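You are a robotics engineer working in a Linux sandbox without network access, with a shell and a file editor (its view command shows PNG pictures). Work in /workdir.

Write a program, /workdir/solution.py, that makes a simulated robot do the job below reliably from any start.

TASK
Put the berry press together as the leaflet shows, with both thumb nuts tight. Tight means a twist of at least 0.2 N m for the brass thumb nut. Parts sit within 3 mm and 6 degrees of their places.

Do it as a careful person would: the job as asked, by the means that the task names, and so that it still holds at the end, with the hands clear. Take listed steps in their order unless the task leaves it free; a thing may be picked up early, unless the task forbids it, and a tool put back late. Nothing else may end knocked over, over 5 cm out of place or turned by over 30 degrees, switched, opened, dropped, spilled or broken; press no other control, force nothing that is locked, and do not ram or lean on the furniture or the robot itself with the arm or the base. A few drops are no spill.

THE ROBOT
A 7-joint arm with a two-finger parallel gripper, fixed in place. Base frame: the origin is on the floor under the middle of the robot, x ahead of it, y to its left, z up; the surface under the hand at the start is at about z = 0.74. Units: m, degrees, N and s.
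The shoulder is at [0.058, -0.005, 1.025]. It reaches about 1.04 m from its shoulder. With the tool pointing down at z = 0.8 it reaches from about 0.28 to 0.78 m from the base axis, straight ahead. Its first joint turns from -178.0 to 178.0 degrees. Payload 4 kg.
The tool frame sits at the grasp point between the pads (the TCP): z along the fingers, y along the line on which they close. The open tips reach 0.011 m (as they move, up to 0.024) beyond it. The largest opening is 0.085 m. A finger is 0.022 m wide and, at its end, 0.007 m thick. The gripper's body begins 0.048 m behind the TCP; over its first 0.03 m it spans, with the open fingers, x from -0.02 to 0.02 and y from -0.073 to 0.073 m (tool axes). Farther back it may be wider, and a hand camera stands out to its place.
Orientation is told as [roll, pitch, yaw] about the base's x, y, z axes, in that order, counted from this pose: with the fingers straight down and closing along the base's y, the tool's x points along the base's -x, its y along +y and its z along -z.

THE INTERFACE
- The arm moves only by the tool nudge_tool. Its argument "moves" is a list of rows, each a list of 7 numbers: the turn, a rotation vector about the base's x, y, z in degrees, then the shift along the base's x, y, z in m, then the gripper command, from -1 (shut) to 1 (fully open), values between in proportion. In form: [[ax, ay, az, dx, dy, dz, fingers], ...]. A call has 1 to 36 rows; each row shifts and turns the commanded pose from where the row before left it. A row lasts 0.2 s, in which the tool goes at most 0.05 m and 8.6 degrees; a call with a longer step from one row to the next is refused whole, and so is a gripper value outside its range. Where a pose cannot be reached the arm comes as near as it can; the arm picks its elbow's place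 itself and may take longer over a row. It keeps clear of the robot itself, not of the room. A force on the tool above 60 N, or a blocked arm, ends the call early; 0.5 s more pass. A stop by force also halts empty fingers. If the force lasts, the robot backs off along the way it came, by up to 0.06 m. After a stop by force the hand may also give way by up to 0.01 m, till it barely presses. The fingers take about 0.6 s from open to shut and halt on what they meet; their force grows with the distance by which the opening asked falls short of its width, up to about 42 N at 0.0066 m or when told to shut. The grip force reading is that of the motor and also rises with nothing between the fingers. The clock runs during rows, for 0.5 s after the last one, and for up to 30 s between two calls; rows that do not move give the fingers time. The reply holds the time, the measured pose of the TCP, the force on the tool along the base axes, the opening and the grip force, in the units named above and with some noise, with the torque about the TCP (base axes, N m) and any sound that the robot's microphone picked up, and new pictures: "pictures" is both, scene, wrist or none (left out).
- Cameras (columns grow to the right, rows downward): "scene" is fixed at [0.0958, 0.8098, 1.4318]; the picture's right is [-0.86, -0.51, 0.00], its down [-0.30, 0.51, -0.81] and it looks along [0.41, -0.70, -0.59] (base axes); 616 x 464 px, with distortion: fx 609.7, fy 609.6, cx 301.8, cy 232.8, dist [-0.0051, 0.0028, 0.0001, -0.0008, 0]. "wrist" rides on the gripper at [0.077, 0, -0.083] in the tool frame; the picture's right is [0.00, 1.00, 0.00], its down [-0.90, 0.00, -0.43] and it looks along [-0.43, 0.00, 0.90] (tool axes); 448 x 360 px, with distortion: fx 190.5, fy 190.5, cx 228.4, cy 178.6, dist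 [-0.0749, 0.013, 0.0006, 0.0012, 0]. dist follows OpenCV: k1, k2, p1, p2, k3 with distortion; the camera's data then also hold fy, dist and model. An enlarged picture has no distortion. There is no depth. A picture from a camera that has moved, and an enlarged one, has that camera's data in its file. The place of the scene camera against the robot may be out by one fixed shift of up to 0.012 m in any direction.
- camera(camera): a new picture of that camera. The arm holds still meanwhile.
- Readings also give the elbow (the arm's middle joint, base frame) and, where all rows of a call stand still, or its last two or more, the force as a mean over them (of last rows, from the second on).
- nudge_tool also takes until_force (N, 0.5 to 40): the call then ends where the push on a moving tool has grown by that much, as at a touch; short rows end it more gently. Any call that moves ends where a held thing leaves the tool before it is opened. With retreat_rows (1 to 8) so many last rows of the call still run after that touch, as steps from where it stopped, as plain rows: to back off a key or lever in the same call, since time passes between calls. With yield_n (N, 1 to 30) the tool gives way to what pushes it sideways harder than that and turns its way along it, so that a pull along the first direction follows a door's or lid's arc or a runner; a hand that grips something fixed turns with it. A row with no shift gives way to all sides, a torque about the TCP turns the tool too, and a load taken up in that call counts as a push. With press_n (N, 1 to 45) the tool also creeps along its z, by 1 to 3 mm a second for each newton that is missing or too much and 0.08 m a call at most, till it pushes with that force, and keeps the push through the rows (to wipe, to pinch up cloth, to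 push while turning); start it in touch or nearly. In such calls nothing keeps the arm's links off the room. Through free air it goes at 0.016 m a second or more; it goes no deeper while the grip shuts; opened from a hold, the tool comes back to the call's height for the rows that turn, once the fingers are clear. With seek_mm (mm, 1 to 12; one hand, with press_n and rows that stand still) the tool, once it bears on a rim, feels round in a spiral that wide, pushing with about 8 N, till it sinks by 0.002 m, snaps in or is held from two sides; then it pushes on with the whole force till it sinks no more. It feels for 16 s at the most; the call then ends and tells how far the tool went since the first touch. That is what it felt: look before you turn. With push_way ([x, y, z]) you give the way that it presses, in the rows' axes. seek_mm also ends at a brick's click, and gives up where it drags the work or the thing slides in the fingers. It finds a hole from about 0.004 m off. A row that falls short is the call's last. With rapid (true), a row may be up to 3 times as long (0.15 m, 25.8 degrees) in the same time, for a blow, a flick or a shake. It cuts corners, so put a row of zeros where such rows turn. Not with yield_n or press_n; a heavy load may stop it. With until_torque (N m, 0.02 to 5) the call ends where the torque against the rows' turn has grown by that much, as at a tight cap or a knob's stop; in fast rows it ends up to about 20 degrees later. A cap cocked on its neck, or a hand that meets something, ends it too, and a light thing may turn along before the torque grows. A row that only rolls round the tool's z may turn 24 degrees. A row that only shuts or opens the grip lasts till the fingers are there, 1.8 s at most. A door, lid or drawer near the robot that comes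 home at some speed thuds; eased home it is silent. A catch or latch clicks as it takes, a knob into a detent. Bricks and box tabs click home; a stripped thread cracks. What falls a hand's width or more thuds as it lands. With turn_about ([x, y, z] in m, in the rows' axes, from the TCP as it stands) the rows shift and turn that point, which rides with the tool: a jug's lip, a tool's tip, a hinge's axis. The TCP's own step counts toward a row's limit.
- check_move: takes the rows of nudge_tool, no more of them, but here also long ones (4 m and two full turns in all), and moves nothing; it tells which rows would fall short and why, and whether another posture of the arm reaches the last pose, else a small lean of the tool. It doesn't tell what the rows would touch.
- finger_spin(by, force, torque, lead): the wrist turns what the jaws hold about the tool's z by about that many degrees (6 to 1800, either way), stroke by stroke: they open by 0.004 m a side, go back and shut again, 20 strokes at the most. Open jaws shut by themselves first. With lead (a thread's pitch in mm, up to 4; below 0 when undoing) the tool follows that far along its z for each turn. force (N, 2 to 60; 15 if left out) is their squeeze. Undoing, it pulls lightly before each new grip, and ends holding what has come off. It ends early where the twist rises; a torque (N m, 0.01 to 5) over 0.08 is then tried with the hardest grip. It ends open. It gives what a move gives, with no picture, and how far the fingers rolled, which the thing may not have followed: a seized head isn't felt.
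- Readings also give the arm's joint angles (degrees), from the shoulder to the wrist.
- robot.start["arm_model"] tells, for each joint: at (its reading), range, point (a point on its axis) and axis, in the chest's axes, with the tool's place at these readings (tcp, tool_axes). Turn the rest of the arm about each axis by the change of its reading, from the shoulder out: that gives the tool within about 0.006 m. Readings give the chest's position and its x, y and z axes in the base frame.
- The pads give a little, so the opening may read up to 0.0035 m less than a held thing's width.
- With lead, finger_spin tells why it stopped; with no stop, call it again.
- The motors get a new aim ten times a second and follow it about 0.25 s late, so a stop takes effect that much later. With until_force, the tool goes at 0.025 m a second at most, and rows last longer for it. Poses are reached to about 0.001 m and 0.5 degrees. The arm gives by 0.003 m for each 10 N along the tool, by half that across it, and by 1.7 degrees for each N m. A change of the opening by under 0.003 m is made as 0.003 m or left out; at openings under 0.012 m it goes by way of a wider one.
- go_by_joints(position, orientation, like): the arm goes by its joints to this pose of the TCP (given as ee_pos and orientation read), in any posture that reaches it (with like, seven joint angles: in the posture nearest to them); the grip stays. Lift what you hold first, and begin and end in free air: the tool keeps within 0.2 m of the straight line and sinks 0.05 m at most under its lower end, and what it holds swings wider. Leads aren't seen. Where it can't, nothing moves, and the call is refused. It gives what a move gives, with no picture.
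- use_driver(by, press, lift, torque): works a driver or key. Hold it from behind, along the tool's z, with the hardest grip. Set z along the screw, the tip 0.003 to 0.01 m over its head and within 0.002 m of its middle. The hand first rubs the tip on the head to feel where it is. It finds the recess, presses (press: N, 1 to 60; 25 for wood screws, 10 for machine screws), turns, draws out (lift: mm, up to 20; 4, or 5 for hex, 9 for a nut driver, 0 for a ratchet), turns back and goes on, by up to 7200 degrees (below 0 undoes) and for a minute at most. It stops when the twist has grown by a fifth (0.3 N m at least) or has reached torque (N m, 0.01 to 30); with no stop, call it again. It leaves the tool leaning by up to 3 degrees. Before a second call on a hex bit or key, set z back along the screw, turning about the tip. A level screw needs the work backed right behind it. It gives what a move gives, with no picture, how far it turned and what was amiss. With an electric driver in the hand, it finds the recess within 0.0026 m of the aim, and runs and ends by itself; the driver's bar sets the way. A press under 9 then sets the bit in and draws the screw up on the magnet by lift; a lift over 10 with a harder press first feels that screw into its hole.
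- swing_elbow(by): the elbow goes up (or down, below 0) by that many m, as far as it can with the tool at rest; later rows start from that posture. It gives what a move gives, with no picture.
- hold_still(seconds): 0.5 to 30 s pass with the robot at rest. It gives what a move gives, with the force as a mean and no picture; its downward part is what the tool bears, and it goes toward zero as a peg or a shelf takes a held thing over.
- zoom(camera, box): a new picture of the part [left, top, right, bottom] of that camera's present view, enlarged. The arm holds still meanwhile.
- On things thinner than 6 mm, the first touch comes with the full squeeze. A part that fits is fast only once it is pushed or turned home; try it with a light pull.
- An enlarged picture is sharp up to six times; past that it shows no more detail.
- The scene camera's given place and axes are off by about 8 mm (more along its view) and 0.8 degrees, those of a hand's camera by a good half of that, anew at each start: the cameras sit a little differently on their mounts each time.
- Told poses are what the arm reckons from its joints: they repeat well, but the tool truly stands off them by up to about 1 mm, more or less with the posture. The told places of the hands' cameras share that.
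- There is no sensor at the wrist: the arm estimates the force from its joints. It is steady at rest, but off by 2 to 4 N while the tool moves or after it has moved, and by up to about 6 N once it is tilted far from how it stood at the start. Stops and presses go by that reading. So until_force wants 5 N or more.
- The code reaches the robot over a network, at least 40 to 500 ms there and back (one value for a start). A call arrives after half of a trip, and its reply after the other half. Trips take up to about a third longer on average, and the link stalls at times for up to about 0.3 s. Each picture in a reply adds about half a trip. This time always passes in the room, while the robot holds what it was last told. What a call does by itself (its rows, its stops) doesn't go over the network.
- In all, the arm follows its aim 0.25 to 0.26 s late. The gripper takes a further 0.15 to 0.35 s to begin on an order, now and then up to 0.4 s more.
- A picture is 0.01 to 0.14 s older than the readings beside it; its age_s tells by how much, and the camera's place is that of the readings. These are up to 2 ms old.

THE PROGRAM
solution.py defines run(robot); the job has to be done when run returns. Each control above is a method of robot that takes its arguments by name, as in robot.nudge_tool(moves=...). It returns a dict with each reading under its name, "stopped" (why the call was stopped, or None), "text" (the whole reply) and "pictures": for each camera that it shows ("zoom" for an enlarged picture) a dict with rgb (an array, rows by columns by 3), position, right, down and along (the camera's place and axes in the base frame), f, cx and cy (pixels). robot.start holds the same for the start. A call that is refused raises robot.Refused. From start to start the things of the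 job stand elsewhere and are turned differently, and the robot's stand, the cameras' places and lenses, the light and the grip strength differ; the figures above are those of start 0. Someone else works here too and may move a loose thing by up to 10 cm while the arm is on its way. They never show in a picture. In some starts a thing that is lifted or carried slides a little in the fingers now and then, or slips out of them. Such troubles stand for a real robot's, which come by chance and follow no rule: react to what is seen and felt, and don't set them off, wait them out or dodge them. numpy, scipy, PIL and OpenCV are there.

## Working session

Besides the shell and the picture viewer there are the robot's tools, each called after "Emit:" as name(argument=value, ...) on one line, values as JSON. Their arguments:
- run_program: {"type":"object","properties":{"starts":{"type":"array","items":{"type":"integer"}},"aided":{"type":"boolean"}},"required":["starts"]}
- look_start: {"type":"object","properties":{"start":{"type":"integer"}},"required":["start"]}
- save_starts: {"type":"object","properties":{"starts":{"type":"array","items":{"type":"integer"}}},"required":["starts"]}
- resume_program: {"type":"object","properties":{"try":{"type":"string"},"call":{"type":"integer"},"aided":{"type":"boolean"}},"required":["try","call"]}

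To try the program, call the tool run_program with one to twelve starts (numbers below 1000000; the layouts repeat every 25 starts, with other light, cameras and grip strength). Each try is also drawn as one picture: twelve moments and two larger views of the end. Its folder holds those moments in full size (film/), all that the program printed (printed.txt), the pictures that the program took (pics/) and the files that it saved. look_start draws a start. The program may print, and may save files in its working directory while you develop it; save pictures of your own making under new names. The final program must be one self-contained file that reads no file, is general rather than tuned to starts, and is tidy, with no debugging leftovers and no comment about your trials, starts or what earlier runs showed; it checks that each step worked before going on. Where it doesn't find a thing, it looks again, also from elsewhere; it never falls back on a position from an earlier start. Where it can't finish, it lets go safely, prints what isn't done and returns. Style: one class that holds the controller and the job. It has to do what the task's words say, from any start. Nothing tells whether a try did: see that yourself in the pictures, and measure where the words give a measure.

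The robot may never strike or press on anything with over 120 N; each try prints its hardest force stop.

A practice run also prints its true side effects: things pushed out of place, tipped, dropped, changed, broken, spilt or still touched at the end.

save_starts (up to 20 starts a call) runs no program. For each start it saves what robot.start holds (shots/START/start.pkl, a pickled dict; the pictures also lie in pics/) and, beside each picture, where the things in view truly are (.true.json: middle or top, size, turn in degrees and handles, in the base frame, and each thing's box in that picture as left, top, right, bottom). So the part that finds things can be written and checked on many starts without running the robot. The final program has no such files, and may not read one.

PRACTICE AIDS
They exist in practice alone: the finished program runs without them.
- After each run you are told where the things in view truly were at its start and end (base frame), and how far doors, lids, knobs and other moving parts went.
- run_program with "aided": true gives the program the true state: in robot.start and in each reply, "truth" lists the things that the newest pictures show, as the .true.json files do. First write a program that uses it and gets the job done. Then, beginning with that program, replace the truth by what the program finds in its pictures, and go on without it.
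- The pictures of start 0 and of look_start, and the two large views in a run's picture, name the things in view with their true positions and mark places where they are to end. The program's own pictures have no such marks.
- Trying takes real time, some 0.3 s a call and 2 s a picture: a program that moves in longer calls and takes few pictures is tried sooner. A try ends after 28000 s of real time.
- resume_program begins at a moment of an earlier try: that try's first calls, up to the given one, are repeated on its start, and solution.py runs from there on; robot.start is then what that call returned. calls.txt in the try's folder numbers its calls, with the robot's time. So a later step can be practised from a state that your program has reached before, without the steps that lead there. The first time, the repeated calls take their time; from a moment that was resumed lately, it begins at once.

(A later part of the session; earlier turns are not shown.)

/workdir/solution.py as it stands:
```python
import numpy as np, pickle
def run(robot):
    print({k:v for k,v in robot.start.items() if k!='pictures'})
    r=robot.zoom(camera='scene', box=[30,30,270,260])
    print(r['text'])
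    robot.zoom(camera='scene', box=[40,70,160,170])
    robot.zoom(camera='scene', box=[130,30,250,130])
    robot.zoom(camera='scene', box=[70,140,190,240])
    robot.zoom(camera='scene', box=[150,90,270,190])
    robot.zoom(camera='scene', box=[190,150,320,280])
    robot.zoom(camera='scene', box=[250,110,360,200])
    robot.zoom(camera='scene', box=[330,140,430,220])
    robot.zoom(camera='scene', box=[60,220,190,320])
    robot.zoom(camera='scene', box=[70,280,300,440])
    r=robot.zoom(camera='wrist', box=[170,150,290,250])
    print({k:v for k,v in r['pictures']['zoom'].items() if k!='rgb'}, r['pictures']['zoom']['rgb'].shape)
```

View /workdir/v/s0.png

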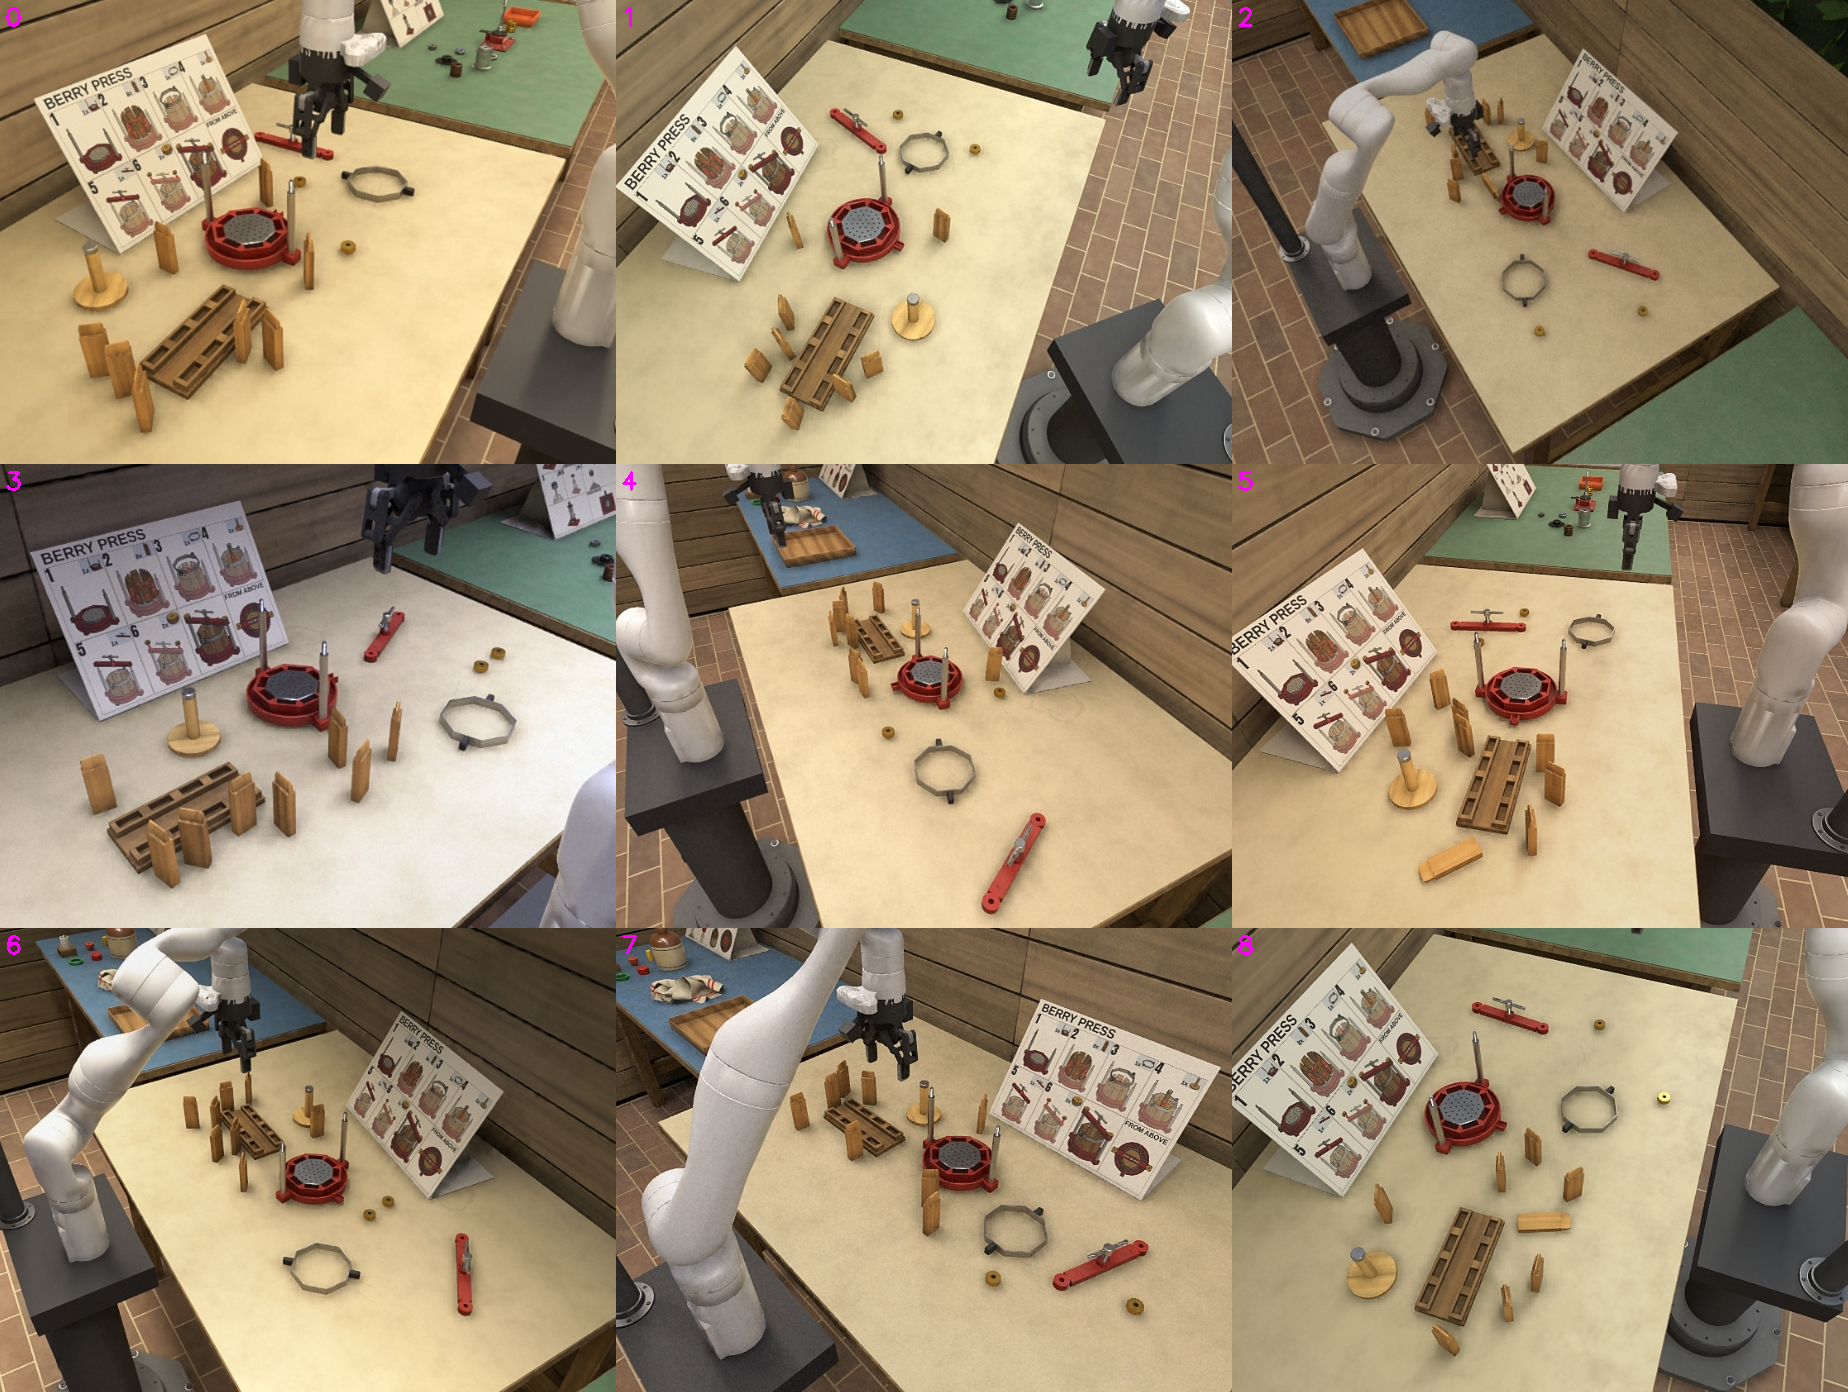

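View /workdir/v/s1.png

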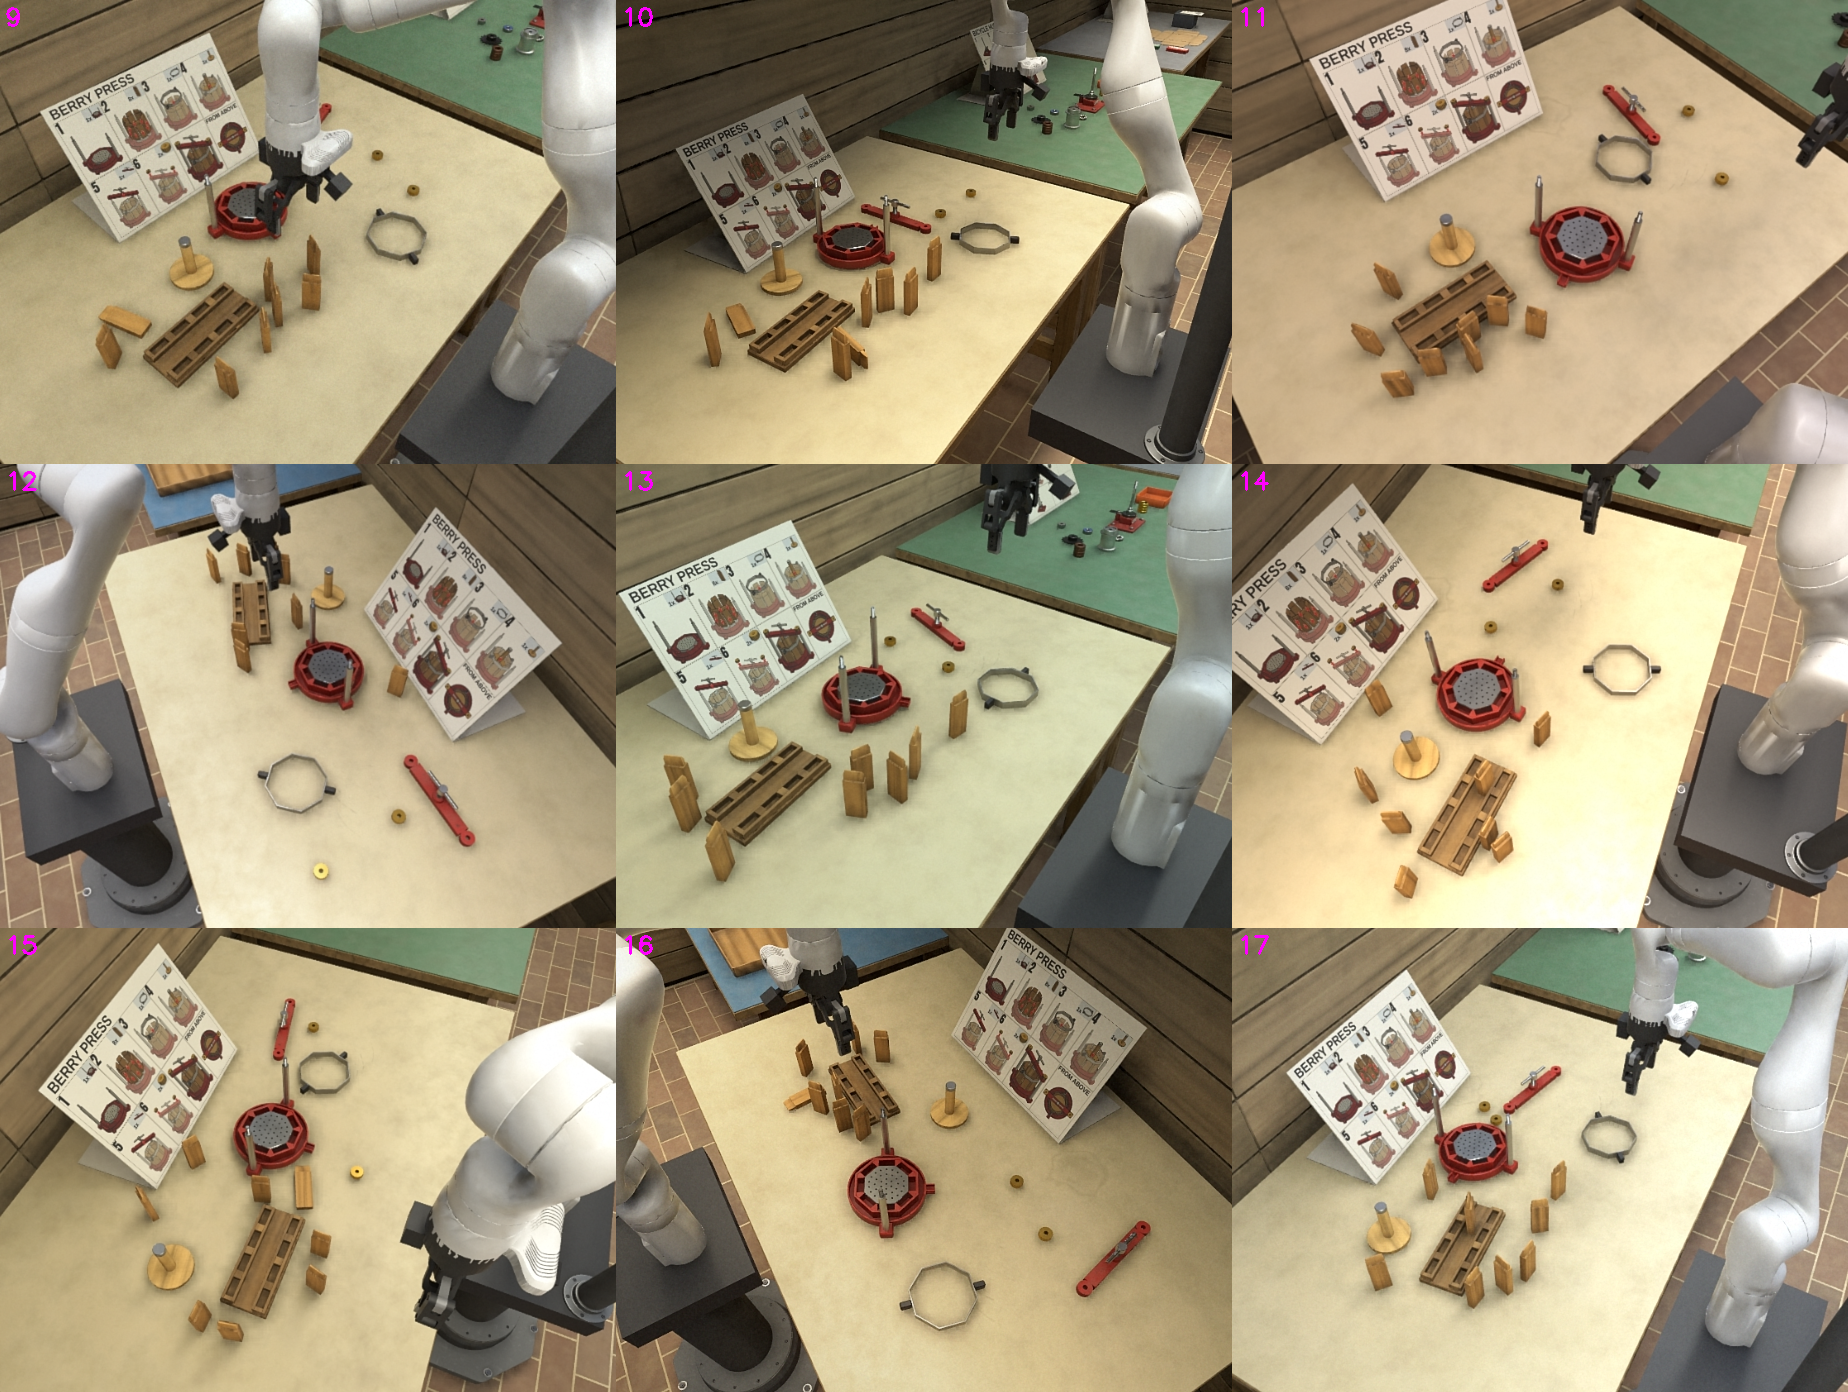

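```bash
cd /workdir; python3 - <<'EOF'
import json,numpy as np
for s in range(20):
    T={}
    for c in ('scene','wrist'):
        for t in json.load(open(f'shots/{s}/pics/000_{c}.true.json'))['things']:
            T[(t['name'],tuple(t['centre']))]=t
    print('== start',s)
    st=[t for t in T.values() if t['name']=='oak stave']
    for t in T.values():
        if t['name']!='oak stave': print('  ',t['name'][:14],t['centre'],t['size'] if s<2 else '',t['yaw'],t['tilt'] or '', end=';')
    print()
    print('   staves',len(st),[(t['centre'][0],t['centre'][1],t['yaw'])+((t['centre'][2],t['size'],t['tilt']) if t['tilt'] or t['centre'][2]!=0.79 else ()) for t in st])
    P=np.array([t['centre'][:2] for t in st]);D=np.linalg.norm(P[:,None]-P[None],axis=2)+np.eye(len(P));print('   min dist',D.min().round(3), 'maxr',np.linalg.norm(P,axis=1).max().round(3))
EOF
```

```text
== start 0
   press pan [0.634, 0.082, 0.824] [0.21, 0.181, 0.169] -2.0 ;   steel hoop [0.517, -0.218, 0.748] [0.119, 0.164, 0.016] -86.0 ;   wooden plunger [0.77, 0.333, 0.791] [0.087, 0.087, 0.102] -59.0 ;   crossbar [0.76, -0.273, 0.769] [0.211, 0.027, 0.059] 1.0 ;   brass thumb nu [0.468, 0.016, 0.747] [0.027, 0.027, 0.015] 0.0 ;   brass thumb nu [0.661, -0.137, 0.747] [0.027, 0.027, 0.015] 17.0 ;   stave stand [0.55, 0.329, 0.752] [0.208, 0.092, 0.024] -90.0 ;   press leaflet [0.893, 0.022, 0.873] [0.42, 0.193, 0.265] -95.0 ;
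   staves 8 [(0.641, 0.457, 41.0), (0.484, 0.133, 126.0), (0.714, 0.226, -4.0), (0.485, 0.324, 109.0), (0.528, 0.488, -55.0), (0.44, 0.314, -25.0), (0.585, 0.465, -130.0), (0.684, -0.042, 149.0)]
   min dist 0.046 maxr 0.787
== start 1
   press pan [0.433, -0.5, 0.824] [0.21, 0.181, 0.169] -139.0 ;   steel hoop [0.223, -0.689, 0.748] [0.119, 0.164, 0.016] 127.0 ;   wooden plunger [0.41, -0.266, 0.791] [0.087, 0.087, 0.102] -142.0 ;   crossbar [0.359, -0.824, 0.769] [0.211, 0.027, 0.059] 114.0 ;   brass thumb nu [0.097, -0.65, 0.747] [0.027, 0.027, 0.015] -144.0 ;   brass thumb nu [0.239, -0.841, 0.747] [0.027, 0.027, 0.015] 116.0 ;
   staves 8 [(0.643, -0.349, -100.0), (0.578, -0.171, 128.0), (0.518, -0.194, 5.0), (0.661, -0.289, -72.0), (0.672, -0.159, 59.0), (0.585, -0.534, -90.0), (0.713, -0.265, 48.0), (0.281, -0.435, 121.0)]
   min dist 0.057 maxr 0.792
== start 2
   press pan [0.605, -0.03, 0.824]  -89.0 ;   steel hoop [0.457, -0.263, 0.748]  152.0 ;   wooden plunger [0.719, 0.186, 0.791]  23.0 ;   crossbar [0.728, -0.368, 0.769]  -53.0 ;   brass thumb nu [0.413, -0.419, 0.747]  -44.0 ;   brass thumb nu [0.685, -0.516, 0.747]  -116.0 ;   stave stand [0.572, 0.239, 0.752]  -94.0 ;
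   staves 8 [(0.732, 0.081, -45.0), (0.49, 0.203, 79.0), (0.536, 0.061, 88.0, 0.757, [0.034, 0.014, 0.1], 90), (0.707, 0.298, -130.0), (0.492, 0.379, 102.0), (0.471, 0.156, 163.0), (0.425, 0.088, 119.0), (0.665, 0.319, 93.0)]
   min dist 0.047 maxr 0.767
== start 3
   press pan [0.679, -0.126, 0.824]  -4.0 ;   steel hoop [0.422, -0.319, 0.748]  -160.0 ;   wooden plunger [0.695, 0.08, 0.791]  62.0 ;   crossbar [0.732, -0.413, 0.769]  -64.0 ;   brass thumb nu [0.525, -0.466, 0.747]  -45.0 ;   brass thumb nu [0.534, -0.534, 0.747]  -92.0 ;
   staves 8 [(0.474, 0.257, -169.0), (0.645, 0.264, -101.0), (0.471, 0.212, -144.0), (0.426, -0.042, 111.0), (0.482, 0.129, -86.0), (0.504, -0.067, -13.0), (0.459, -0.148, -54.0), (0.445, 0.086, 178.0)]
   min dist 0.045 maxr 0.697
== start 4
   press pan [0.595, -0.01, 0.824]  -96.0 ;   steel hoop [0.503, -0.283, 0.748]  -18.0 ;   wooden plunger [0.674, 0.225, 0.791]  -92.0 ;   crossbar [0.523, -0.511, 0.769]  30.0 ;   brass thumb nu [0.439, -0.138, 0.747]  -120.0 ;   brass thumb nu [0.739, -0.125, 0.747]  -137.0 ;   stave stand [0.55, 0.229, 0.752]  -90.0 ;
   staves 8 [(0.44, 0.265, 82.0), (0.439, 0.019, 92.0), (0.44, 0.069, 119.0), (0.482, 0.23, -71.0), (0.511, 0.387, -121.0), (0.619, 0.378, -63.0), (0.477, 0.32, 166.0), (0.756, -0.065, 152.0)]
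   min dist 0.05 maxr 0.759
== start 5
   press pan [0.556, -0.064, 0.824]  -177.0 ;   steel hoop [0.423, -0.374, 0.748]  170.0 ;   wooden plunger [0.698, 0.224, 0.791]  99.0 ;   crossbar [0.709, -0.345, 0.769]  8.0 ;   brass thumb nu [0.711, -0.261, 0.747]  -4.0 ;   brass thumb nu [0.625, -0.435, 0.747]  -69.0 ;
   staves 8 [(0.65, 0.07, -31.0), (0.583, 0.349, -49.0, 0.747, [0.034, 0.014, 0.1], 90), (0.767, 0.116, -167.0), (0.466, 0.129, 11.0), (0.46, 0.297, 109.0), (0.437, 0.197, 157.0), (0.725, -0.013, -130.0), (0.63, 0.113, 151.0)]
   min dist 0.047 maxr 0.776
== start 6
   press pan [0.589, -0.08, 0.824]  8.0 ;   steel hoop [0.458, -0.312, 0.748]  -135.0 ;   wooden plunger [0.716, 0.161, 0.791]  80.0 ;   crossbar [0.707, -0.47, 0.769]  -130.0 ;   brass thumb nu [0.636, -0.237, 0.747]  143.0 ;   brass thumb nu [0.699, -0.222, 0.747]  73.0 ;   stave stand [0.55, 0.179, 0.752]  -90.0 ;
   staves 8 [(0.611, 0.314, 57.0), (0.479, 0.245, -137.0), (0.426, 0.283, -33.0), (0.538, 0.3, 173.0), (0.695, 0.084, -7.0), (0.481, 0.13, -136.0), (0.428, 0.127, -147.0), (0.436, -0.003, -123.0)]
   min dist 0.053 maxr 0.7
== start 7
   press pan [0.61, 0.024, 0.824]  -90.0 ;   steel hoop [0.56, -0.184, 0.748]  -93.0 ;   wooden plunger [0.695, 0.215, 0.791]  -119.0 ;   crossbar [0.612, -0.345, 0.769]  161.0 ;   brass thumb nu [0.44, -0.228, 0.747]  66.0 ;   brass thumb nu [0.574, -0.432, 0.747]  65.0 ;   stave stand [0.55, 0.279, 0.752]  -90.0 ;
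   staves 8 [(0.63, 0.351, 125.0), (0.471, 0.209, -4.0), (0.49, -0.015, -43.0), (0.443, -0.067, -178.0), (0.608, 0.43, -160.0), (0.444, 0.387, -6.0), (0.553, 0.402, -177.0), (0.758, 0.079, -151.0)]
   min dist 0.062 maxr 0.762
== start 8
   press pan [0.695, 0.043, 0.824]  -92.0 ;   steel hoop [0.452, -0.065, 0.748]  156.0 ;   wooden plunger [0.71, 0.432, 0.791]  25.0 ;   crossbar [0.723, -0.282, 0.769]  174.0 ;   brass thumb nu [0.503, -0.33, 0.747]  14.0 ;   brass thumb nu [0.304, -0.149, 0.747]  7.0 ;
   staves 8 [(0.421, 0.154, -133.0), (0.526, 0.499, -16.0), (0.742, 0.314, -64.0), (0.454, 0.229, -68.0, 0.747, [0.034, 0.014, 0.1], 90), (0.426, 0.345, -83.0), (0.455, 0.411, -60.0), (0.561, 0.176, -70.0), (0.523, 0.098, 155.0)]
   min dist 0.072 maxr 0.806
== start 9
   press pan [0.681, 0.01, 0.824]  -101.0 ;   steel hoop [0.403, -0.14, 0.748]  63.0 ;   wooden plunger [0.665, 0.207, 0.791]  76.0 ;   crossbar [0.786, -0.326, 0.769]  104.0 ;   brass thumb nu [0.45, -0.283, 0.747]  -85.0 ;   brass thumb nu [0.586, -0.335, 0.747]  -56.0 ;   stave stand [0.543, 0.29, 0.752]  -89.0 ;
   staves 8 [(0.438, 0.233, 141.0), (0.675, 0.367, -75.0, 0.747, [0.034, 0.014, 0.1], 90), (0.623, 0.429, -58.0), (0.426, 0.34, 179.0), (0.459, 0.179, 142.0), (0.429, 0.116, -149.0), (0.509, 0.146, -54.0), (0.48, 0.047, -26.0)]
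   min dist 0.058 maxr 0.768
== start 10
   press pan [0.714, -0.02, 0.824]  5.0 ;   steel hoop [0.479, -0.222, 0.748]  117.0 ;   wooden plunger [0.759, 0.178, 0.791]  -121.0 ;   crossbar [0.714, -0.183, 0.769]  -1.0 ;   brass thumb nu [0.63, -0.267, 0.747]  -106.0 ;   brass thumb nu [0.621, -0.412, 0.747]  27.0 ;
   staves 8 [(0.477, 0.104, -86.0), (0.494, 0.274, -134.0, 0.757, [0.034, 0.014, 0.1], 90), (0.738, 0.318, -118.0, 0.747, [0.034, 0.014, 0.1], 90), (0.5, -0.023, -93.0), (0.528, 0.182, 115.0), (0.476, 0.324, 168.0), (0.522, 0.129, -125.0), (0.691, 0.42, 131.0)]
   min dist 0.051 maxr 0.809
== start 11
   press pan [0.513, -0.081, 0.824]  -152.0 ;   steel hoop [0.632, -0.311, 0.748]  -92.0 ;   wooden plunger [0.666, 0.111, 0.791]  -2.0 ;   crossbar [0.726, -0.419, 0.769]  -8.0 ;   brass thumb nu [0.464, -0.437, 0.747]  -117.0 ;   brass thumb nu [0.65, -0.535, 0.747]  -84.0 ;
   staves 8 [(0.429, 0.09, 35.0), (0.485, 0.129, -134.0), (0.573, 0.33, 31.0), (0.65, 0.25, -159.0), (0.475, 0.265, -120.0), (0.486, 0.188, -85.0), (0.448, 0.206, -3.0), (0.478, 0.327, -120.0)]
   min dist 0.042 maxr 0.696
== start 12
   press pan [0.61, 0.024, 0.824]  -90.0 ;   steel hoop [0.443, -0.2, 0.748]  53.0 ;   wooden plunger [0.724, 0.251, 0.791]  -59.0 ;   crossbar [0.689, -0.344, 0.769]  95.0 ;   brass thumb nu [0.416, -0.38, 0.747]  -43.0 ;   brass thumb nu [0.599, -0.346, 0.747]  -5.0 ;   stave stand [0.519, 0.28, 0.752]  -108.0 ;   press leaflet [0.885, -0.037, 0.873]  -90.0 ;
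   staves 8 [(0.475, 0.44, 102.0), (0.635, 0.417, -56.0), (0.614, 0.199, -85.0), (0.459, 0.177, 147.0), (0.641, 0.352, 145.0), (0.445, 0.123, 118.0), (0.558, 0.429, -55.0), (0.738, -0.084, 127.0)]
   min dist 0.056 maxr 0.76
== start 13
   press pan [0.637, -0.019, 0.824]  -68.0 ;   steel hoop [0.423, -0.224, 0.748]  177.0 ;   wooden plunger [0.719, 0.21, 0.791]  -179.0 ;   crossbar [0.679, -0.335, 0.769]  159.0 ;   brass thumb nu [0.733, -0.219, 0.747]  27.0 ;   brass thumb nu [0.564, -0.212, 0.747]  -30.0 ;
   staves 8 [(0.484, 0.173, -113.0), (0.436, 0.088, -67.0), (0.457, 0.221, -154.0), (0.541, 0.42, -63.0), (0.657, 0.394, 106.0), (0.426, 0.152, -8.0), (0.709, 0.364, 26.0), (0.432, -0.044, 79.0)]
   min dist 0.055 maxr 0.797
== start 14
   press pan [0.621, 0.084, 0.824]  -5.0 ;   steel hoop [0.368, -0.08, 0.748]  -68.0 ;   wooden plunger [0.672, 0.264, 0.791]  -70.0 ;   crossbar [0.694, -0.272, 0.769]  -111.0 ;   brass thumb nu [0.578, -0.25, 0.747]  -31.0 ;   brass thumb nu [0.671, -0.077, 0.747]  -4.0 ;
   staves 8 [(0.52, 0.27, 81.0, 0.802, [0.034, 0.014, 0.1], 0), (0.63, 0.396, -156.0), (0.443, 0.366, -115.0), (0.566, 0.478, -78.0), (0.787, 0.192, 69.0), (0.464, 0.134, 73.0), (0.474, 0.354, 86.0), (0.714, 0.358, -42.0)]
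   min dist 0.033 maxr 0.81
== start 15
   press pan [0.624, 0.061, 0.824]  -89.0 ;   steel hoop [0.589, -0.159, 0.748]  159.0 ;   wooden plunger [0.691, 0.405, 0.791]  -78.0 ;   crossbar [0.736, -0.26, 0.769]  -77.0 ;   brass thumb nu [0.428, 0.078, 0.747]  -134.0 ;   brass thumb nu [0.667, -0.29, 0.747]  -178.0 ;   stave stand [0.533, 0.323, 0.752]  -89.0 ;
   staves 8 [(0.783, 0.319, -34.0), (0.526, 0.474, -168.0), (0.586, 0.472, -89.0), (0.439, 0.27, -1.0), (0.52, 0.15, 24.0, 0.747, [0.034, 0.014, 0.1], 90), (0.589, 0.206, -164.0), (0.755, 0.18, -122.0), (0.423, 0.337, -14.0)]
   min dist 0.06 maxr 0.845
== start 16
   press pan [0.475, -0.107, 0.824]  61.0 ;   steel hoop [0.45, -0.353, 0.748]  75.0 ;   wooden plunger [0.691, 0.013, 0.791]  -164.0 ;   crossbar [0.775, -0.455, 0.769]  -168.0 ;   brass thumb nu [0.714, -0.221, 0.747]  159.0 ;   brass thumb nu [0.691, -0.349, 0.747]  -146.0 ;   stave stand [0.55, 0.179, 0.752]  -90.0 ;
   staves 8 [(0.459, 0.308, -144.0), (0.64, 0.247, 144.0), (0.486, 0.174, 80.0), (0.491, 0.058, 17.0), (0.598, 0.31, -96.0), (0.419, 0.229, 95.0, 0.747, [0.034, 0.014, 0.1], 90), (0.464, 0.1, -4.0), (0.438, 0.174, 126.0)]
   min dist 0.048 maxr 0.686
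== start 17
   press pan [0.693, -0.126, 0.824]  -180.0 ;   steel hoop [0.447, -0.328, 0.748]  -135.0 ;   wooden plunger [0.726, 0.141, 0.791]  -25.0 ;   crossbar [0.683, -0.393, 0.769]  79.0 ;   brass thumb nu [0.707, -0.25, 0.747]  -81.0 ;   brass thumb nu [0.756, -0.278, 0.747]  -91.0 ;
   staves 8 [(0.474, -0.121, 79.0), (0.459, 0.133, -16.0), (0.585, 0.048, -63.0, 0.802, [0.034, 0.014, 0.1], 0), (0.434, 0.085, 87.0), (0.713, 0.005, 107.0), (0.666, 0.238, 52.0), (0.492, 0.181, 85.0), (0.465, -0.02, -141.0)]
   min dist 0.054 maxr 0.713
== start 18
   press pan [0.552, -0.37, 0.824]  127.0 ;   steel hoop [0.262, -0.406, 0.748]  27.0 ;   wooden plunger [0.731, -0.313, 0.791]  -140.0 ;   crossbar [0.369, -0.643, 0.769]  42.0 ;   brass thumb nu [0.094, -0.468, 0.747]  175.0 ;   brass thumb nu [0.519, -0.576, 0.747]  -92.0 ;   stave stand [0.695, -0.172, 0.752]  -140.0 ;
   staves 8 [(0.602, -0.098, 133.0), (0.484, -0.197, -88.0), (0.736, -0.007, -47.0), (0.818, -0.11, 136.0), (0.846, -0.313, 54.0), (0.649, -0.019, -166.0), (0.681, -0.06, -149.0), (0.607, -0.169, -121.0)]
   min dist 0.052 maxr 0.902
== start 19
   press pan [0.483, -0.073, 0.824]  -123.0 ;   steel hoop [0.521, -0.383, 0.748]  -145.0 ;   wooden plunger [0.702, 0.197, 0.791]  -8.0 ;   crossbar [0.661, -0.203, 0.769]  -89.0 ;   brass thumb nu [0.763, -0.199, 0.747]  -176.0 ;   brass thumb nu [0.722, -0.38, 0.747]  -22.0 ;   stave stand [0.55, 0.279, 0.752]  -90.0 ;
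   staves 8 [(0.635, 0.275, -159.0), (0.443, 0.389, 150.0), (0.435, 0.293, -64.0), (0.685, 0.357, 138.0), (0.611, 0.42, 26.0), (0.715, 0.06, -36.0), (0.777, 0.163, 81.0), (0.481, 0.254, 31.0)]
   min dist 0.06 maxr 0.794
```

View /workdir/v/w.png

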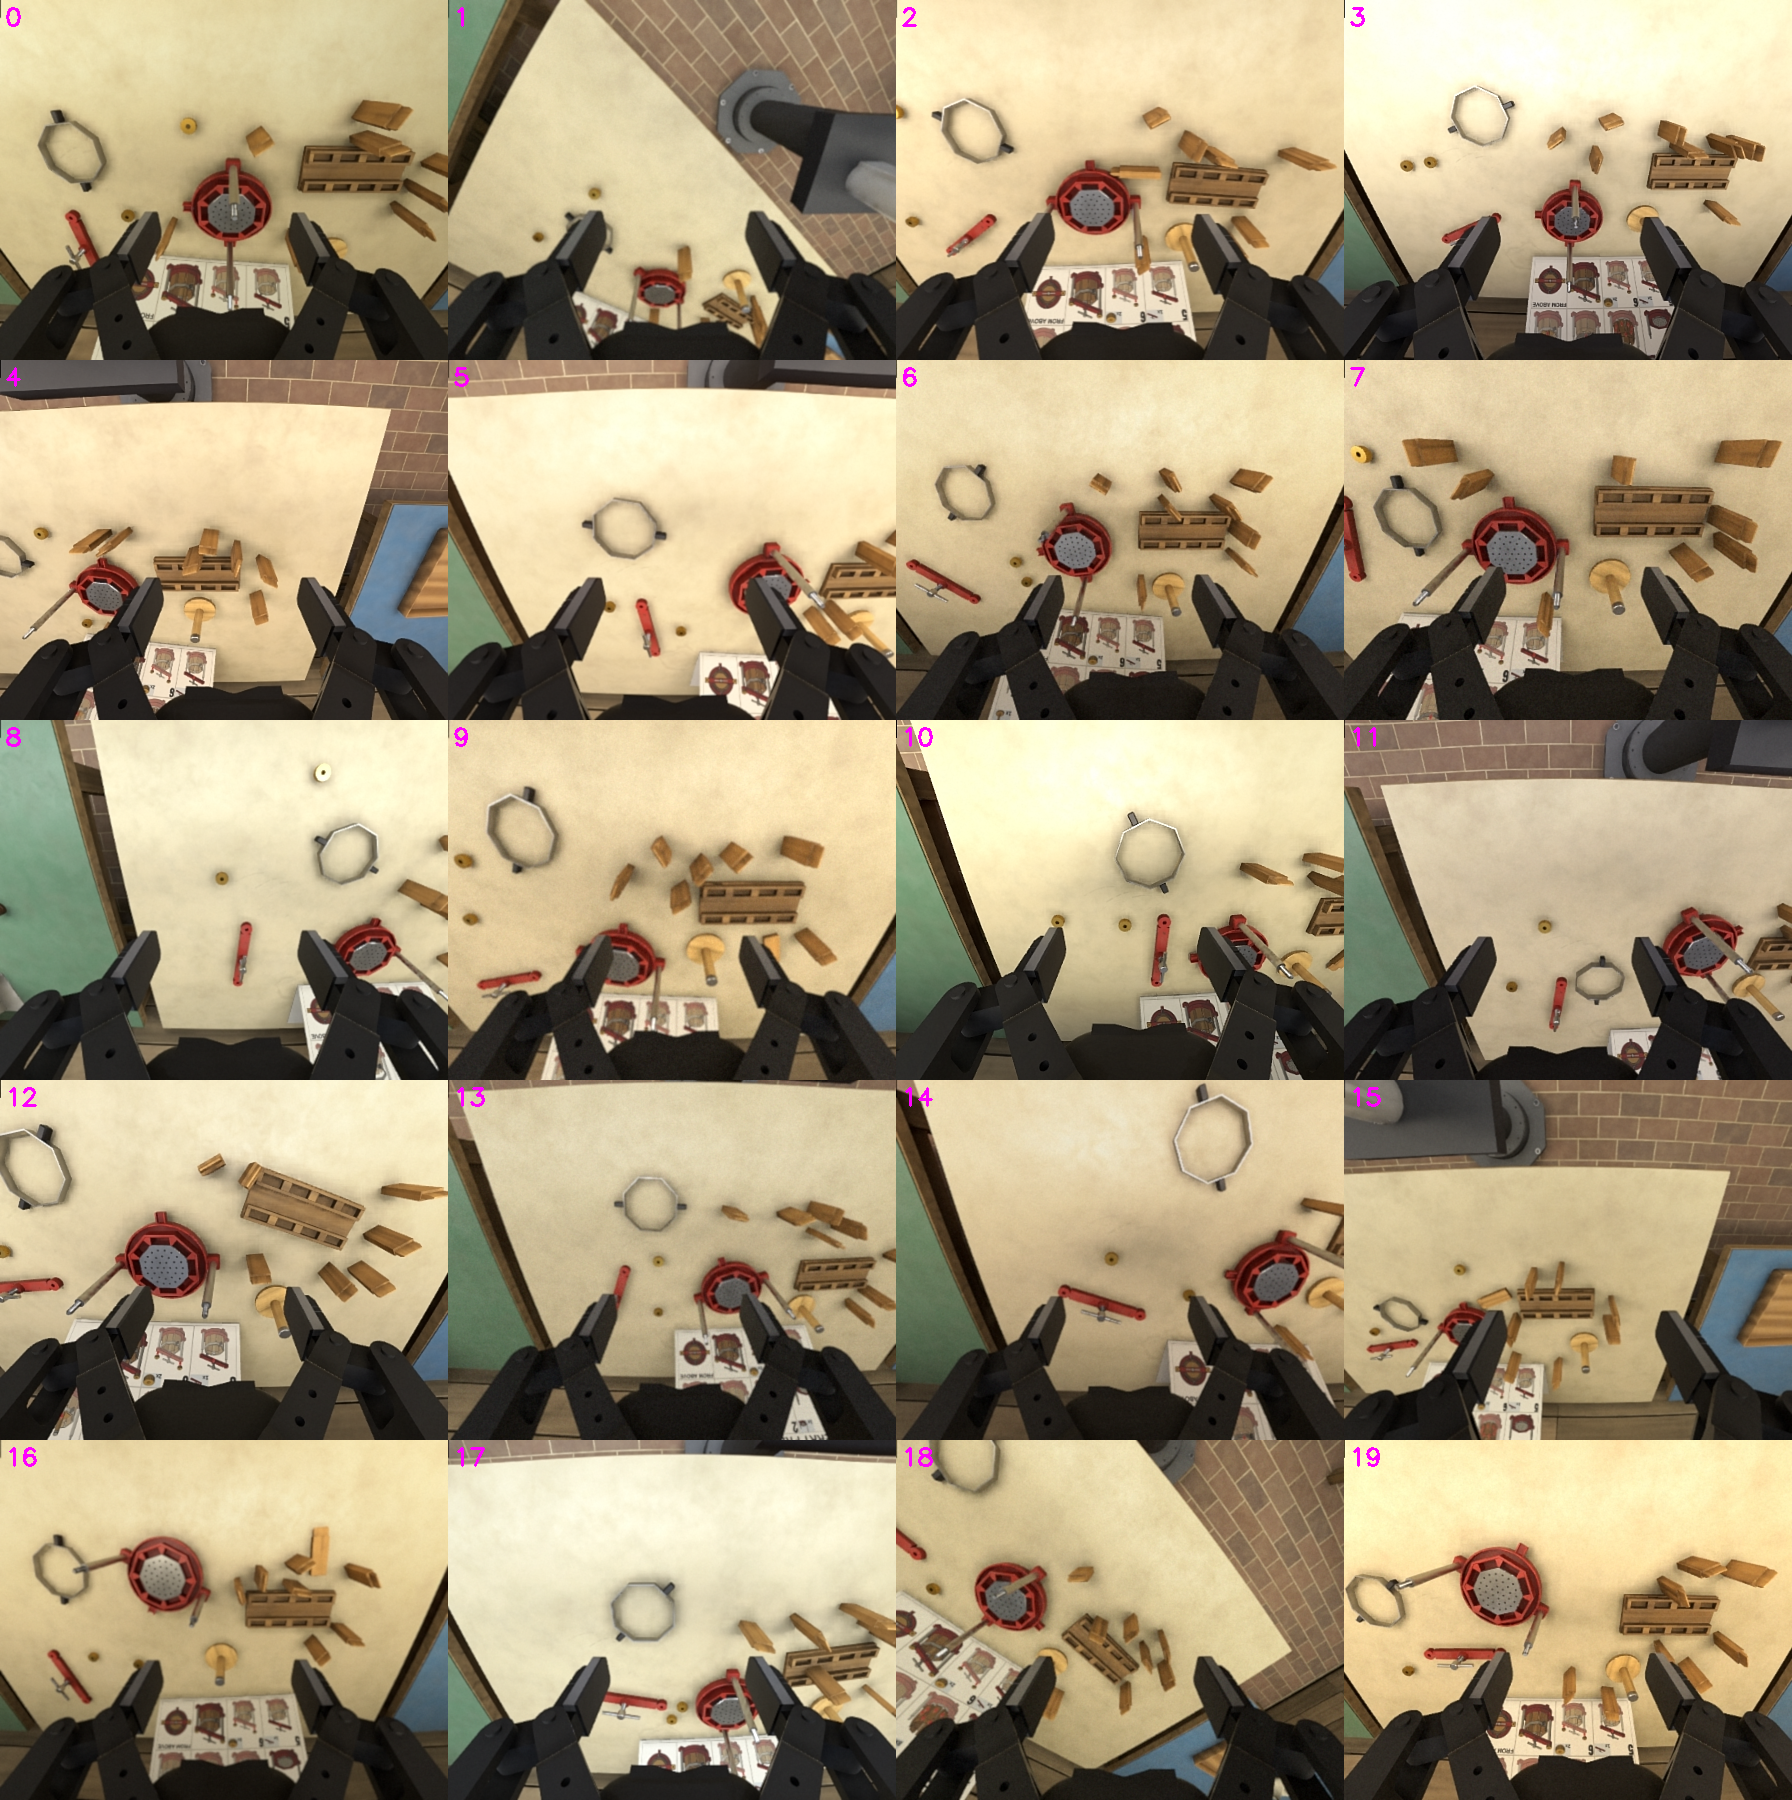

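```bash
cd /workdir; cat > xlib.py <<'EOF'
import numpy as np, pickle, cv2, time
from scipy.spatial.transform import Rotation as Rot
R0=np.diag([-1.,1.,-1.])
def rv(v): return Rot.from_rotvec(v).as_matrix()
def Rz(d): return rv([0,0,np.radians(d)])
def Ry(d): return rv([0,np.radians(d),0])
def Rx(d): return rv([np.radians(d),0,0])
def from_rpy(o): return Rot.from_euler('xyz',o,degrees=True).as_matrix()@R0
def to_rpy(R): return Rot.from_matrix(R@R0).as_euler('xyz',degrees=True)
CAMP=np.array([0.077,0,-0.083])
class X:
    def __init__(s,robot):
        s.r=robot; s.g=1.0; s.log=[]; s.take(robot.start)
    def take(s,rep):
        s.rep=rep
        if 'ee_pos' in rep:
            s.p=np.array(rep['ee_pos']); s.R=from_rpy(rep['orientation']); s.q=np.array(rep['joint angles'])
        return rep
    def rows(s,p,R,g=None,step=0.04,ang=8):
        if g is not None: s.g=g
        d=np.array(p)-s.p; w=np.degrees(Rot.from_matrix(R@s.R.T).as_rotvec())
        n=int(max(1,np.ceil(np.linalg.norm(d)/step),np.ceil(np.linalg.norm(w)/ang)))
        return [[*(w/n),*(d/n),s.g]]*n
    def go(s,p,R=None,g=None,step=0.04,ang=8,still=0,**k):
        R=s.R if R is None else R
        rows=s.rows(p,R,g,step,ang)+[[0]*6+[s.g]]*still
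        while rows:
            s.take(s.r.nudge_tool(moves=[[float(v) for v in r] for r in rows[:36]],**k)); rows=rows[36:]
            if s.rep['stopped']: break
        e=(s.p-p)*1000
        print('go',np.round(p,4),'err mm',e.round(1),'deg',np.degrees(Rot.from_matrix(s.R@R.T).as_rotvec()).round(2),'q',s.q,'F',s.rep['wrist_force'],'w',s.rep['grip_width'],s.rep['grip_force'],s.rep['stopped'] or '')
        return s.rep
    def grip(s,w):
        s.g=float(np.clip(w/0.085*2-1,-1,1)); s.take(s.r.nudge_tool(moves=[[0]*6+[s.g]]))
        print('grip',w,s.rep['grip_width'],s.rep['grip_force'],s.rep['wrist_force'])
    def jgo(s,p,R,like=None):
        k=dict(like=[float(v) for v in like]) if like is not None else {}
        s.take(s.r.go_by_joints(position=[float(v) for v in p],orientation=[float(v) for v in to_rpy(R)],**k))
        print('jgo',np.round(p,4),'err',((s.p-p)*1000).round(1),'q',s.q,s.rep['time_s'])
    def keep(s,tag,pic):
        s.log.append(dict(tag=tag,pic=pic,p=s.p.copy(),R=s.R.copy(),q=s.q.copy(),w=s.rep.get('grip_width')))
    def snap(s,tag,cam='wrist'):
        rep=s.r.camera(camera=cam); s.keep(tag,rep['pictures'][cam]); return rep
    def zoom(s,tag,P,half,cam='wrist'):
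        c=s.r.start['pictures'][cam]
        if cam=='wrist':
            Rc=s.R@np.array([[0,1,0],[-0.9021,0,-0.4316],[-0.4316,0,0.9021]]).T; pc=s.p+s.R@CAMP
        else: Rc=np.array([c['right'],c['down'],c['along']]).T; pc=np.array(c['position'])
        v=Rc.T@(np.array(P)-pc); u=v[:2]/v[2]; u=u*(1+c['dist'][0]*u@u)*c['f']+[c['cx'],c['cy']]
        H,W=c['rgb'].shape[:2]; h=max(half/v[2]*c['f'],H/12); h=min(h,H/2); w=h*W/H
        x=np.clip(u[0],w,W-w); y=np.clip(u[1],h,H-h)
        rep=s.r.zoom(camera=cam,box=[int(x-w),int(y-h),int(x+w),int(y+h)]); s.keep(tag,rep['pictures']['zoom']); return rep
    def save(s,name='log.pkl'): pickle.dump(s.log,open(name,'wb'))
def things(rep,name): return [t for t in rep['truth'] if t['name']==name]
EOF
cat > e1.py <<'EOF'
def run(robot):
    x=X(robot)
    c=np.array([0.634,0.082,0.77])
    def over(P,yaw,z,off=0.0,tilt=0):
        R=Rz(yaw)@R0@Ry(tilt)
        cam=np.array([P[0],P[1],z])+Rz(yaw)@np.array([-off,0,0])
        return cam-R@CAMP,R
    x.go([0.5,0.085,1.02],R0)
    t=time.time()
    for yaw in (30,90,135,180,225,270):
        p,R=over(c,yaw,1.05,0.03)
        x.go(p,R)
        x.zoom(f'pan{yaw}',c,0.07)
        if yaw in (90,180): x.zoom(f'panw{yaw}',c+[0,0,0.05],0.12)
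    print(time.time()-t)
    print(x.rep['text'])
    for yaw in (225,180,135,90):
        p,R=over(c,yaw,1.06,0.03); x.go(p,R)
    for name,P,half,z in (('stave',[0.484,0.133,0.83],0.025,1.0),('nut',[0.468,0.016,0.75],0.025,0.98),('hoop',[0.517,-0.218,0.748],0.09,0.98),('bar',[0.70,-0.273,0.76],0.10,1.0),('stand',[0.55,0.329,0.76],0.11,1.02)):
        x.go([*x.p[:2],1.0])
        p,R=over(P,90,z+0.083); x.go(p,R)
        p,R=over(P,90,z); x.go(p,R)
        x.zoom(name,P,half)
    x.go([*x.p[:2],1.0])
    # gripper side-on to the scene camera
    sc=np.array(robot.start['pictures']['scene']['position'])
    P=np.array([0.42,0.2,1.0]); d=P-sc; yaw=np.degrees(np.arctan2(d[1],d[0]))+180
    x.go(P,Rz(yaw)@R0)
    for w in (0.085,0.05,0.03,0.014):
        x.grip(w); x.zoom(f'grip{w}',P+[0,0,0.04],0.09,'scene'); x.snap(f'gripw{w}')
    x.go(P-[0,0,0.08],Rz(yaw-90)@R0)
    x.zoom('gripside',P+[0,0,0.0],0.15,'scene')
    x.save()
EOF
cat xlib.py e1.py > solution.py
```

```text
(no output)
```

Emit:
run_program(starts=[0], aided=true)

```text
start 0: the program ran to its end; ended at 59 s after 55 calls; force stops 0; side effects: none; picture: runs/003_start0/film.png
truly, at the start (base frame, m): press pan middle [0.634, 0.082, 0.824], turned -2.0 degrees; oak stave middle [0.641, 0.457, 0.79], turned 41.0 degrees; oak stave middle [0.484, 0.133, 0.79], turned 126.0 degrees; oak stave middle [0.714, 0.226, 0.79], turned -4.0 degrees; oak stave middle [0.485, 0.324, 0.79], turned 109.0 degrees; oak stave middle [0.528, 0.488, 0.79], turned -55.0 degrees; oak stave middle [0.44, 0.314, 0.79], turned -25.0 degrees; oak stave middle [0.585, 0.465, 0.79], turned -130.0 degrees; oak stave middle [0.684, -0.042, 0.79], turned 149.0 degrees; steel hoop middle [0.517,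 -0.218, 0.748], turned -86.0 degrees; wooden plunger middle [0.77, 0.333, 0.791], turned -59.0 degrees; crossbar middle [0.76, -0.273, 0.769], turned 1.0 degrees; brass thumb nut middle [0.468, 0.016, 0.747], turned 0.0 degrees; brass thumb nut middle [0.661, -0.137, 0.747], turned 17.0 degrees; stave stand middle [0.55, 0.329, 0.752], turned -90.0 degrees; press leaflet middle [0.893, 0.022, 0.873], turned -95.0 degrees
truly, at the end (base frame, m): press pan middle [0.634, 0.082, 0.824], turned -2.0 degrees; oak stave middle [0.641, 0.457, 0.79], turned 41.0 degrees; oak stave middle [0.484, 0.133, 0.79], turned 126.0 degrees; oak stave middle [0.714, 0.226, 0.79], turned -4.0 degrees; oak stave middle [0.485, 0.324, 0.79], turned 109.0 degrees; oak stave middle [0.528, 0.488, 0.79], turned -55.0 degrees; oak stave middle [0.44, 0.314, 0.79], turned -25.0 degrees; oak stave middle [0.585, 0.465, 0.79], turned -130.0 degrees; oak stave middle [0.684, -0.042, 0.79], turned 149.0 degrees; steel hoop middle [0.517, -0.218, 0.748], turned -86.0 degrees; wooden plunger middle [0.77, 0.333, 0.791], turned -59.0 degrees; crossbar middle [0.76, -0.273, 0.769], turned 1.0 degrees; brass thumb nut middle [0.468, 0.016, 0.747], turned 0.0 degrees; brass thumb nut middle [0.661, -0.137, 0.747], turned 17.0 degrees; stave stand middle [0.55, 0.329, 0.752], turned -90.0 degrees
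6.3   90.9   29.3   64.5 -141.5] F [0.7, 1.3, 0.9] w 0.0853 0.0 
go [0.4839 0.2103 1.    ] err mm [-0.1 -0.3  0.9] deg [ 0.1 -0.2  0. ] q [  -2.9   32.6  -49.1   82.2   24.8   76.6 -137.4] F [0.5, 0.0, -0.4] w 0.0853 0.1 
go [0.468 0.093 0.98 ] err mm [ 0.5 -0.3 -0.3] deg [ 0.   0.1 -0.4] q [ -22.2   27.1  -51.3   95.3   22.3   68.6 -124.7] F [0.9, 0.6, 0.1] w 0.0853 0.0 
go [0.468 0.093 0.897] err mm [-0.7  0.7 -0.4] deg [-0.2  0.1  0.1] q [ -18.5   33.   -46.5  103.6   28.6   56.1 -130. ] F [1.4, 0.9, 0.3] w 0.0853 0.1 
go [0.4673 0.0937 1.    ] err mm [0.4 0.2 0.2] deg [ 0.  -0.2  0. ] q [ -22.6   25.7  -52.1   93.1   21.3   71.7 -123.5] F [0.8, 1.1, 1.0] w 0.0853 0.0 
go [ 0.517 -0.141  0.98 ] err mm [ 0.1  0.3 -0.2] deg [-0.   0.1  0.2] q [-46.2  34.6 -49.2  83.7  26.6  73.9 -95.1] F [1.4, 0.8, 0.7] w 0.0853 0.1 
go [ 0.517 -0.141  0.897] err mm [ 0.3 -1.5  0.5] deg [ 0.3 -0.1 -0.2] q [-45.1  39.7 -45.6  91.8  30.8  61.8 -98.9] F [0.2, 0.5, 0.2] w 0.0853 0.0 
go [ 0.5173 -0.1425  1.    ] err mm [0.1 0.3 0.7] deg [-0.  -0.1 -0. ] q [-46.7  33.4 -49.6  81.3  25.2  76.7 -94.1] F [1.0, 0.8, 0.8] w 0.0853 0.0 
go [ 0.7   -0.196  1.   ] err mm [-0.1  0.1 -0.9] deg [ 0.   0.2 -0.2] q [-21.3  62.6 -38.6  15.1  35.1 105.6 -78.6] F [1.1, 0.0, 0.2] w 0.0853 0.1 
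go [ 0.7   -0.196  0.917] err mm [-0.3 -0.5 -0.2] deg [-0.1  0.2  0.3] q [-27.   62.3 -40.7  35.   35.3  90.  -84.7] F [0.9, 0.2, -0.3] w 0.0853 0.1 
go [ 0.6997 -0.1965  1.    ] err mm [-0.4  0.7  0.4] deg [ 0.1 -0.2 -0.1] q [-21.7  61.9 -38.4  16.6  34.5 104.7 -78.7] F [0.9, 0.5, 0.0] w 0.0853 0.1 
go [0.55  0.406 1.02 ] err mm [ 0.8 -0.7 -0.9] deg [-0.4 -0.   0.1] q [  30.8   54.2  -37.7   31.4   30.4   99.7 -139.5] F [1.1, -0.7, 0.1] w 0.0853 0.0 
go [0.55  0.406 0.937] err mm [ 0.2 -0.4  0.6] deg [0.1 0.2 0.1] q [  26.5   55.6  -39.5   46.5   31.5   85.9 -143.9] F [1.4, 0.3, 0.4] w 0.0853 0.1 
go [0.5502 0.4056 1.    ] err mm [-0.7  0.7 -0.2] deg [ 0.1  0.  -0. ] q [  29.2   54.   -38.4   36.4   30.1   95.6 -140.9] F [1.8, -0.1, 0.4] w 0.0853 0.0 
go [0.42 0.2  1.  ] err mm [-0.6 -1.  -0.4] deg [ 0.14 -0.26  0.1 ] q [ -10.7   26.6  -58.1   94.6   23.7   71.8 -114. ] F [1.4, -1.0, 1.0] w 0.0853 0.0 
grip 0.085 0.0853 0.0 [1.2, -0.5, 0.7]
grip 0.05 0.05 0.1 [1.2, -0.5, 0.7]
grip 0.03 0.0299 0.2 [1.2, -0.5, 0.7]
grip 0.014 0.0139 0.0 [1.2, -0.6, 0.7]
go [0.42 0.2  0.92] err mm [ 0.4 -0.3  0.5] deg [ 0.09 -0.18 -0.1 ] q [  38.    21.9   12.4  104.6   -5.7   54.  -175.2] F [1.5, -0.3, 0.6] w 0.0139 0.1
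```

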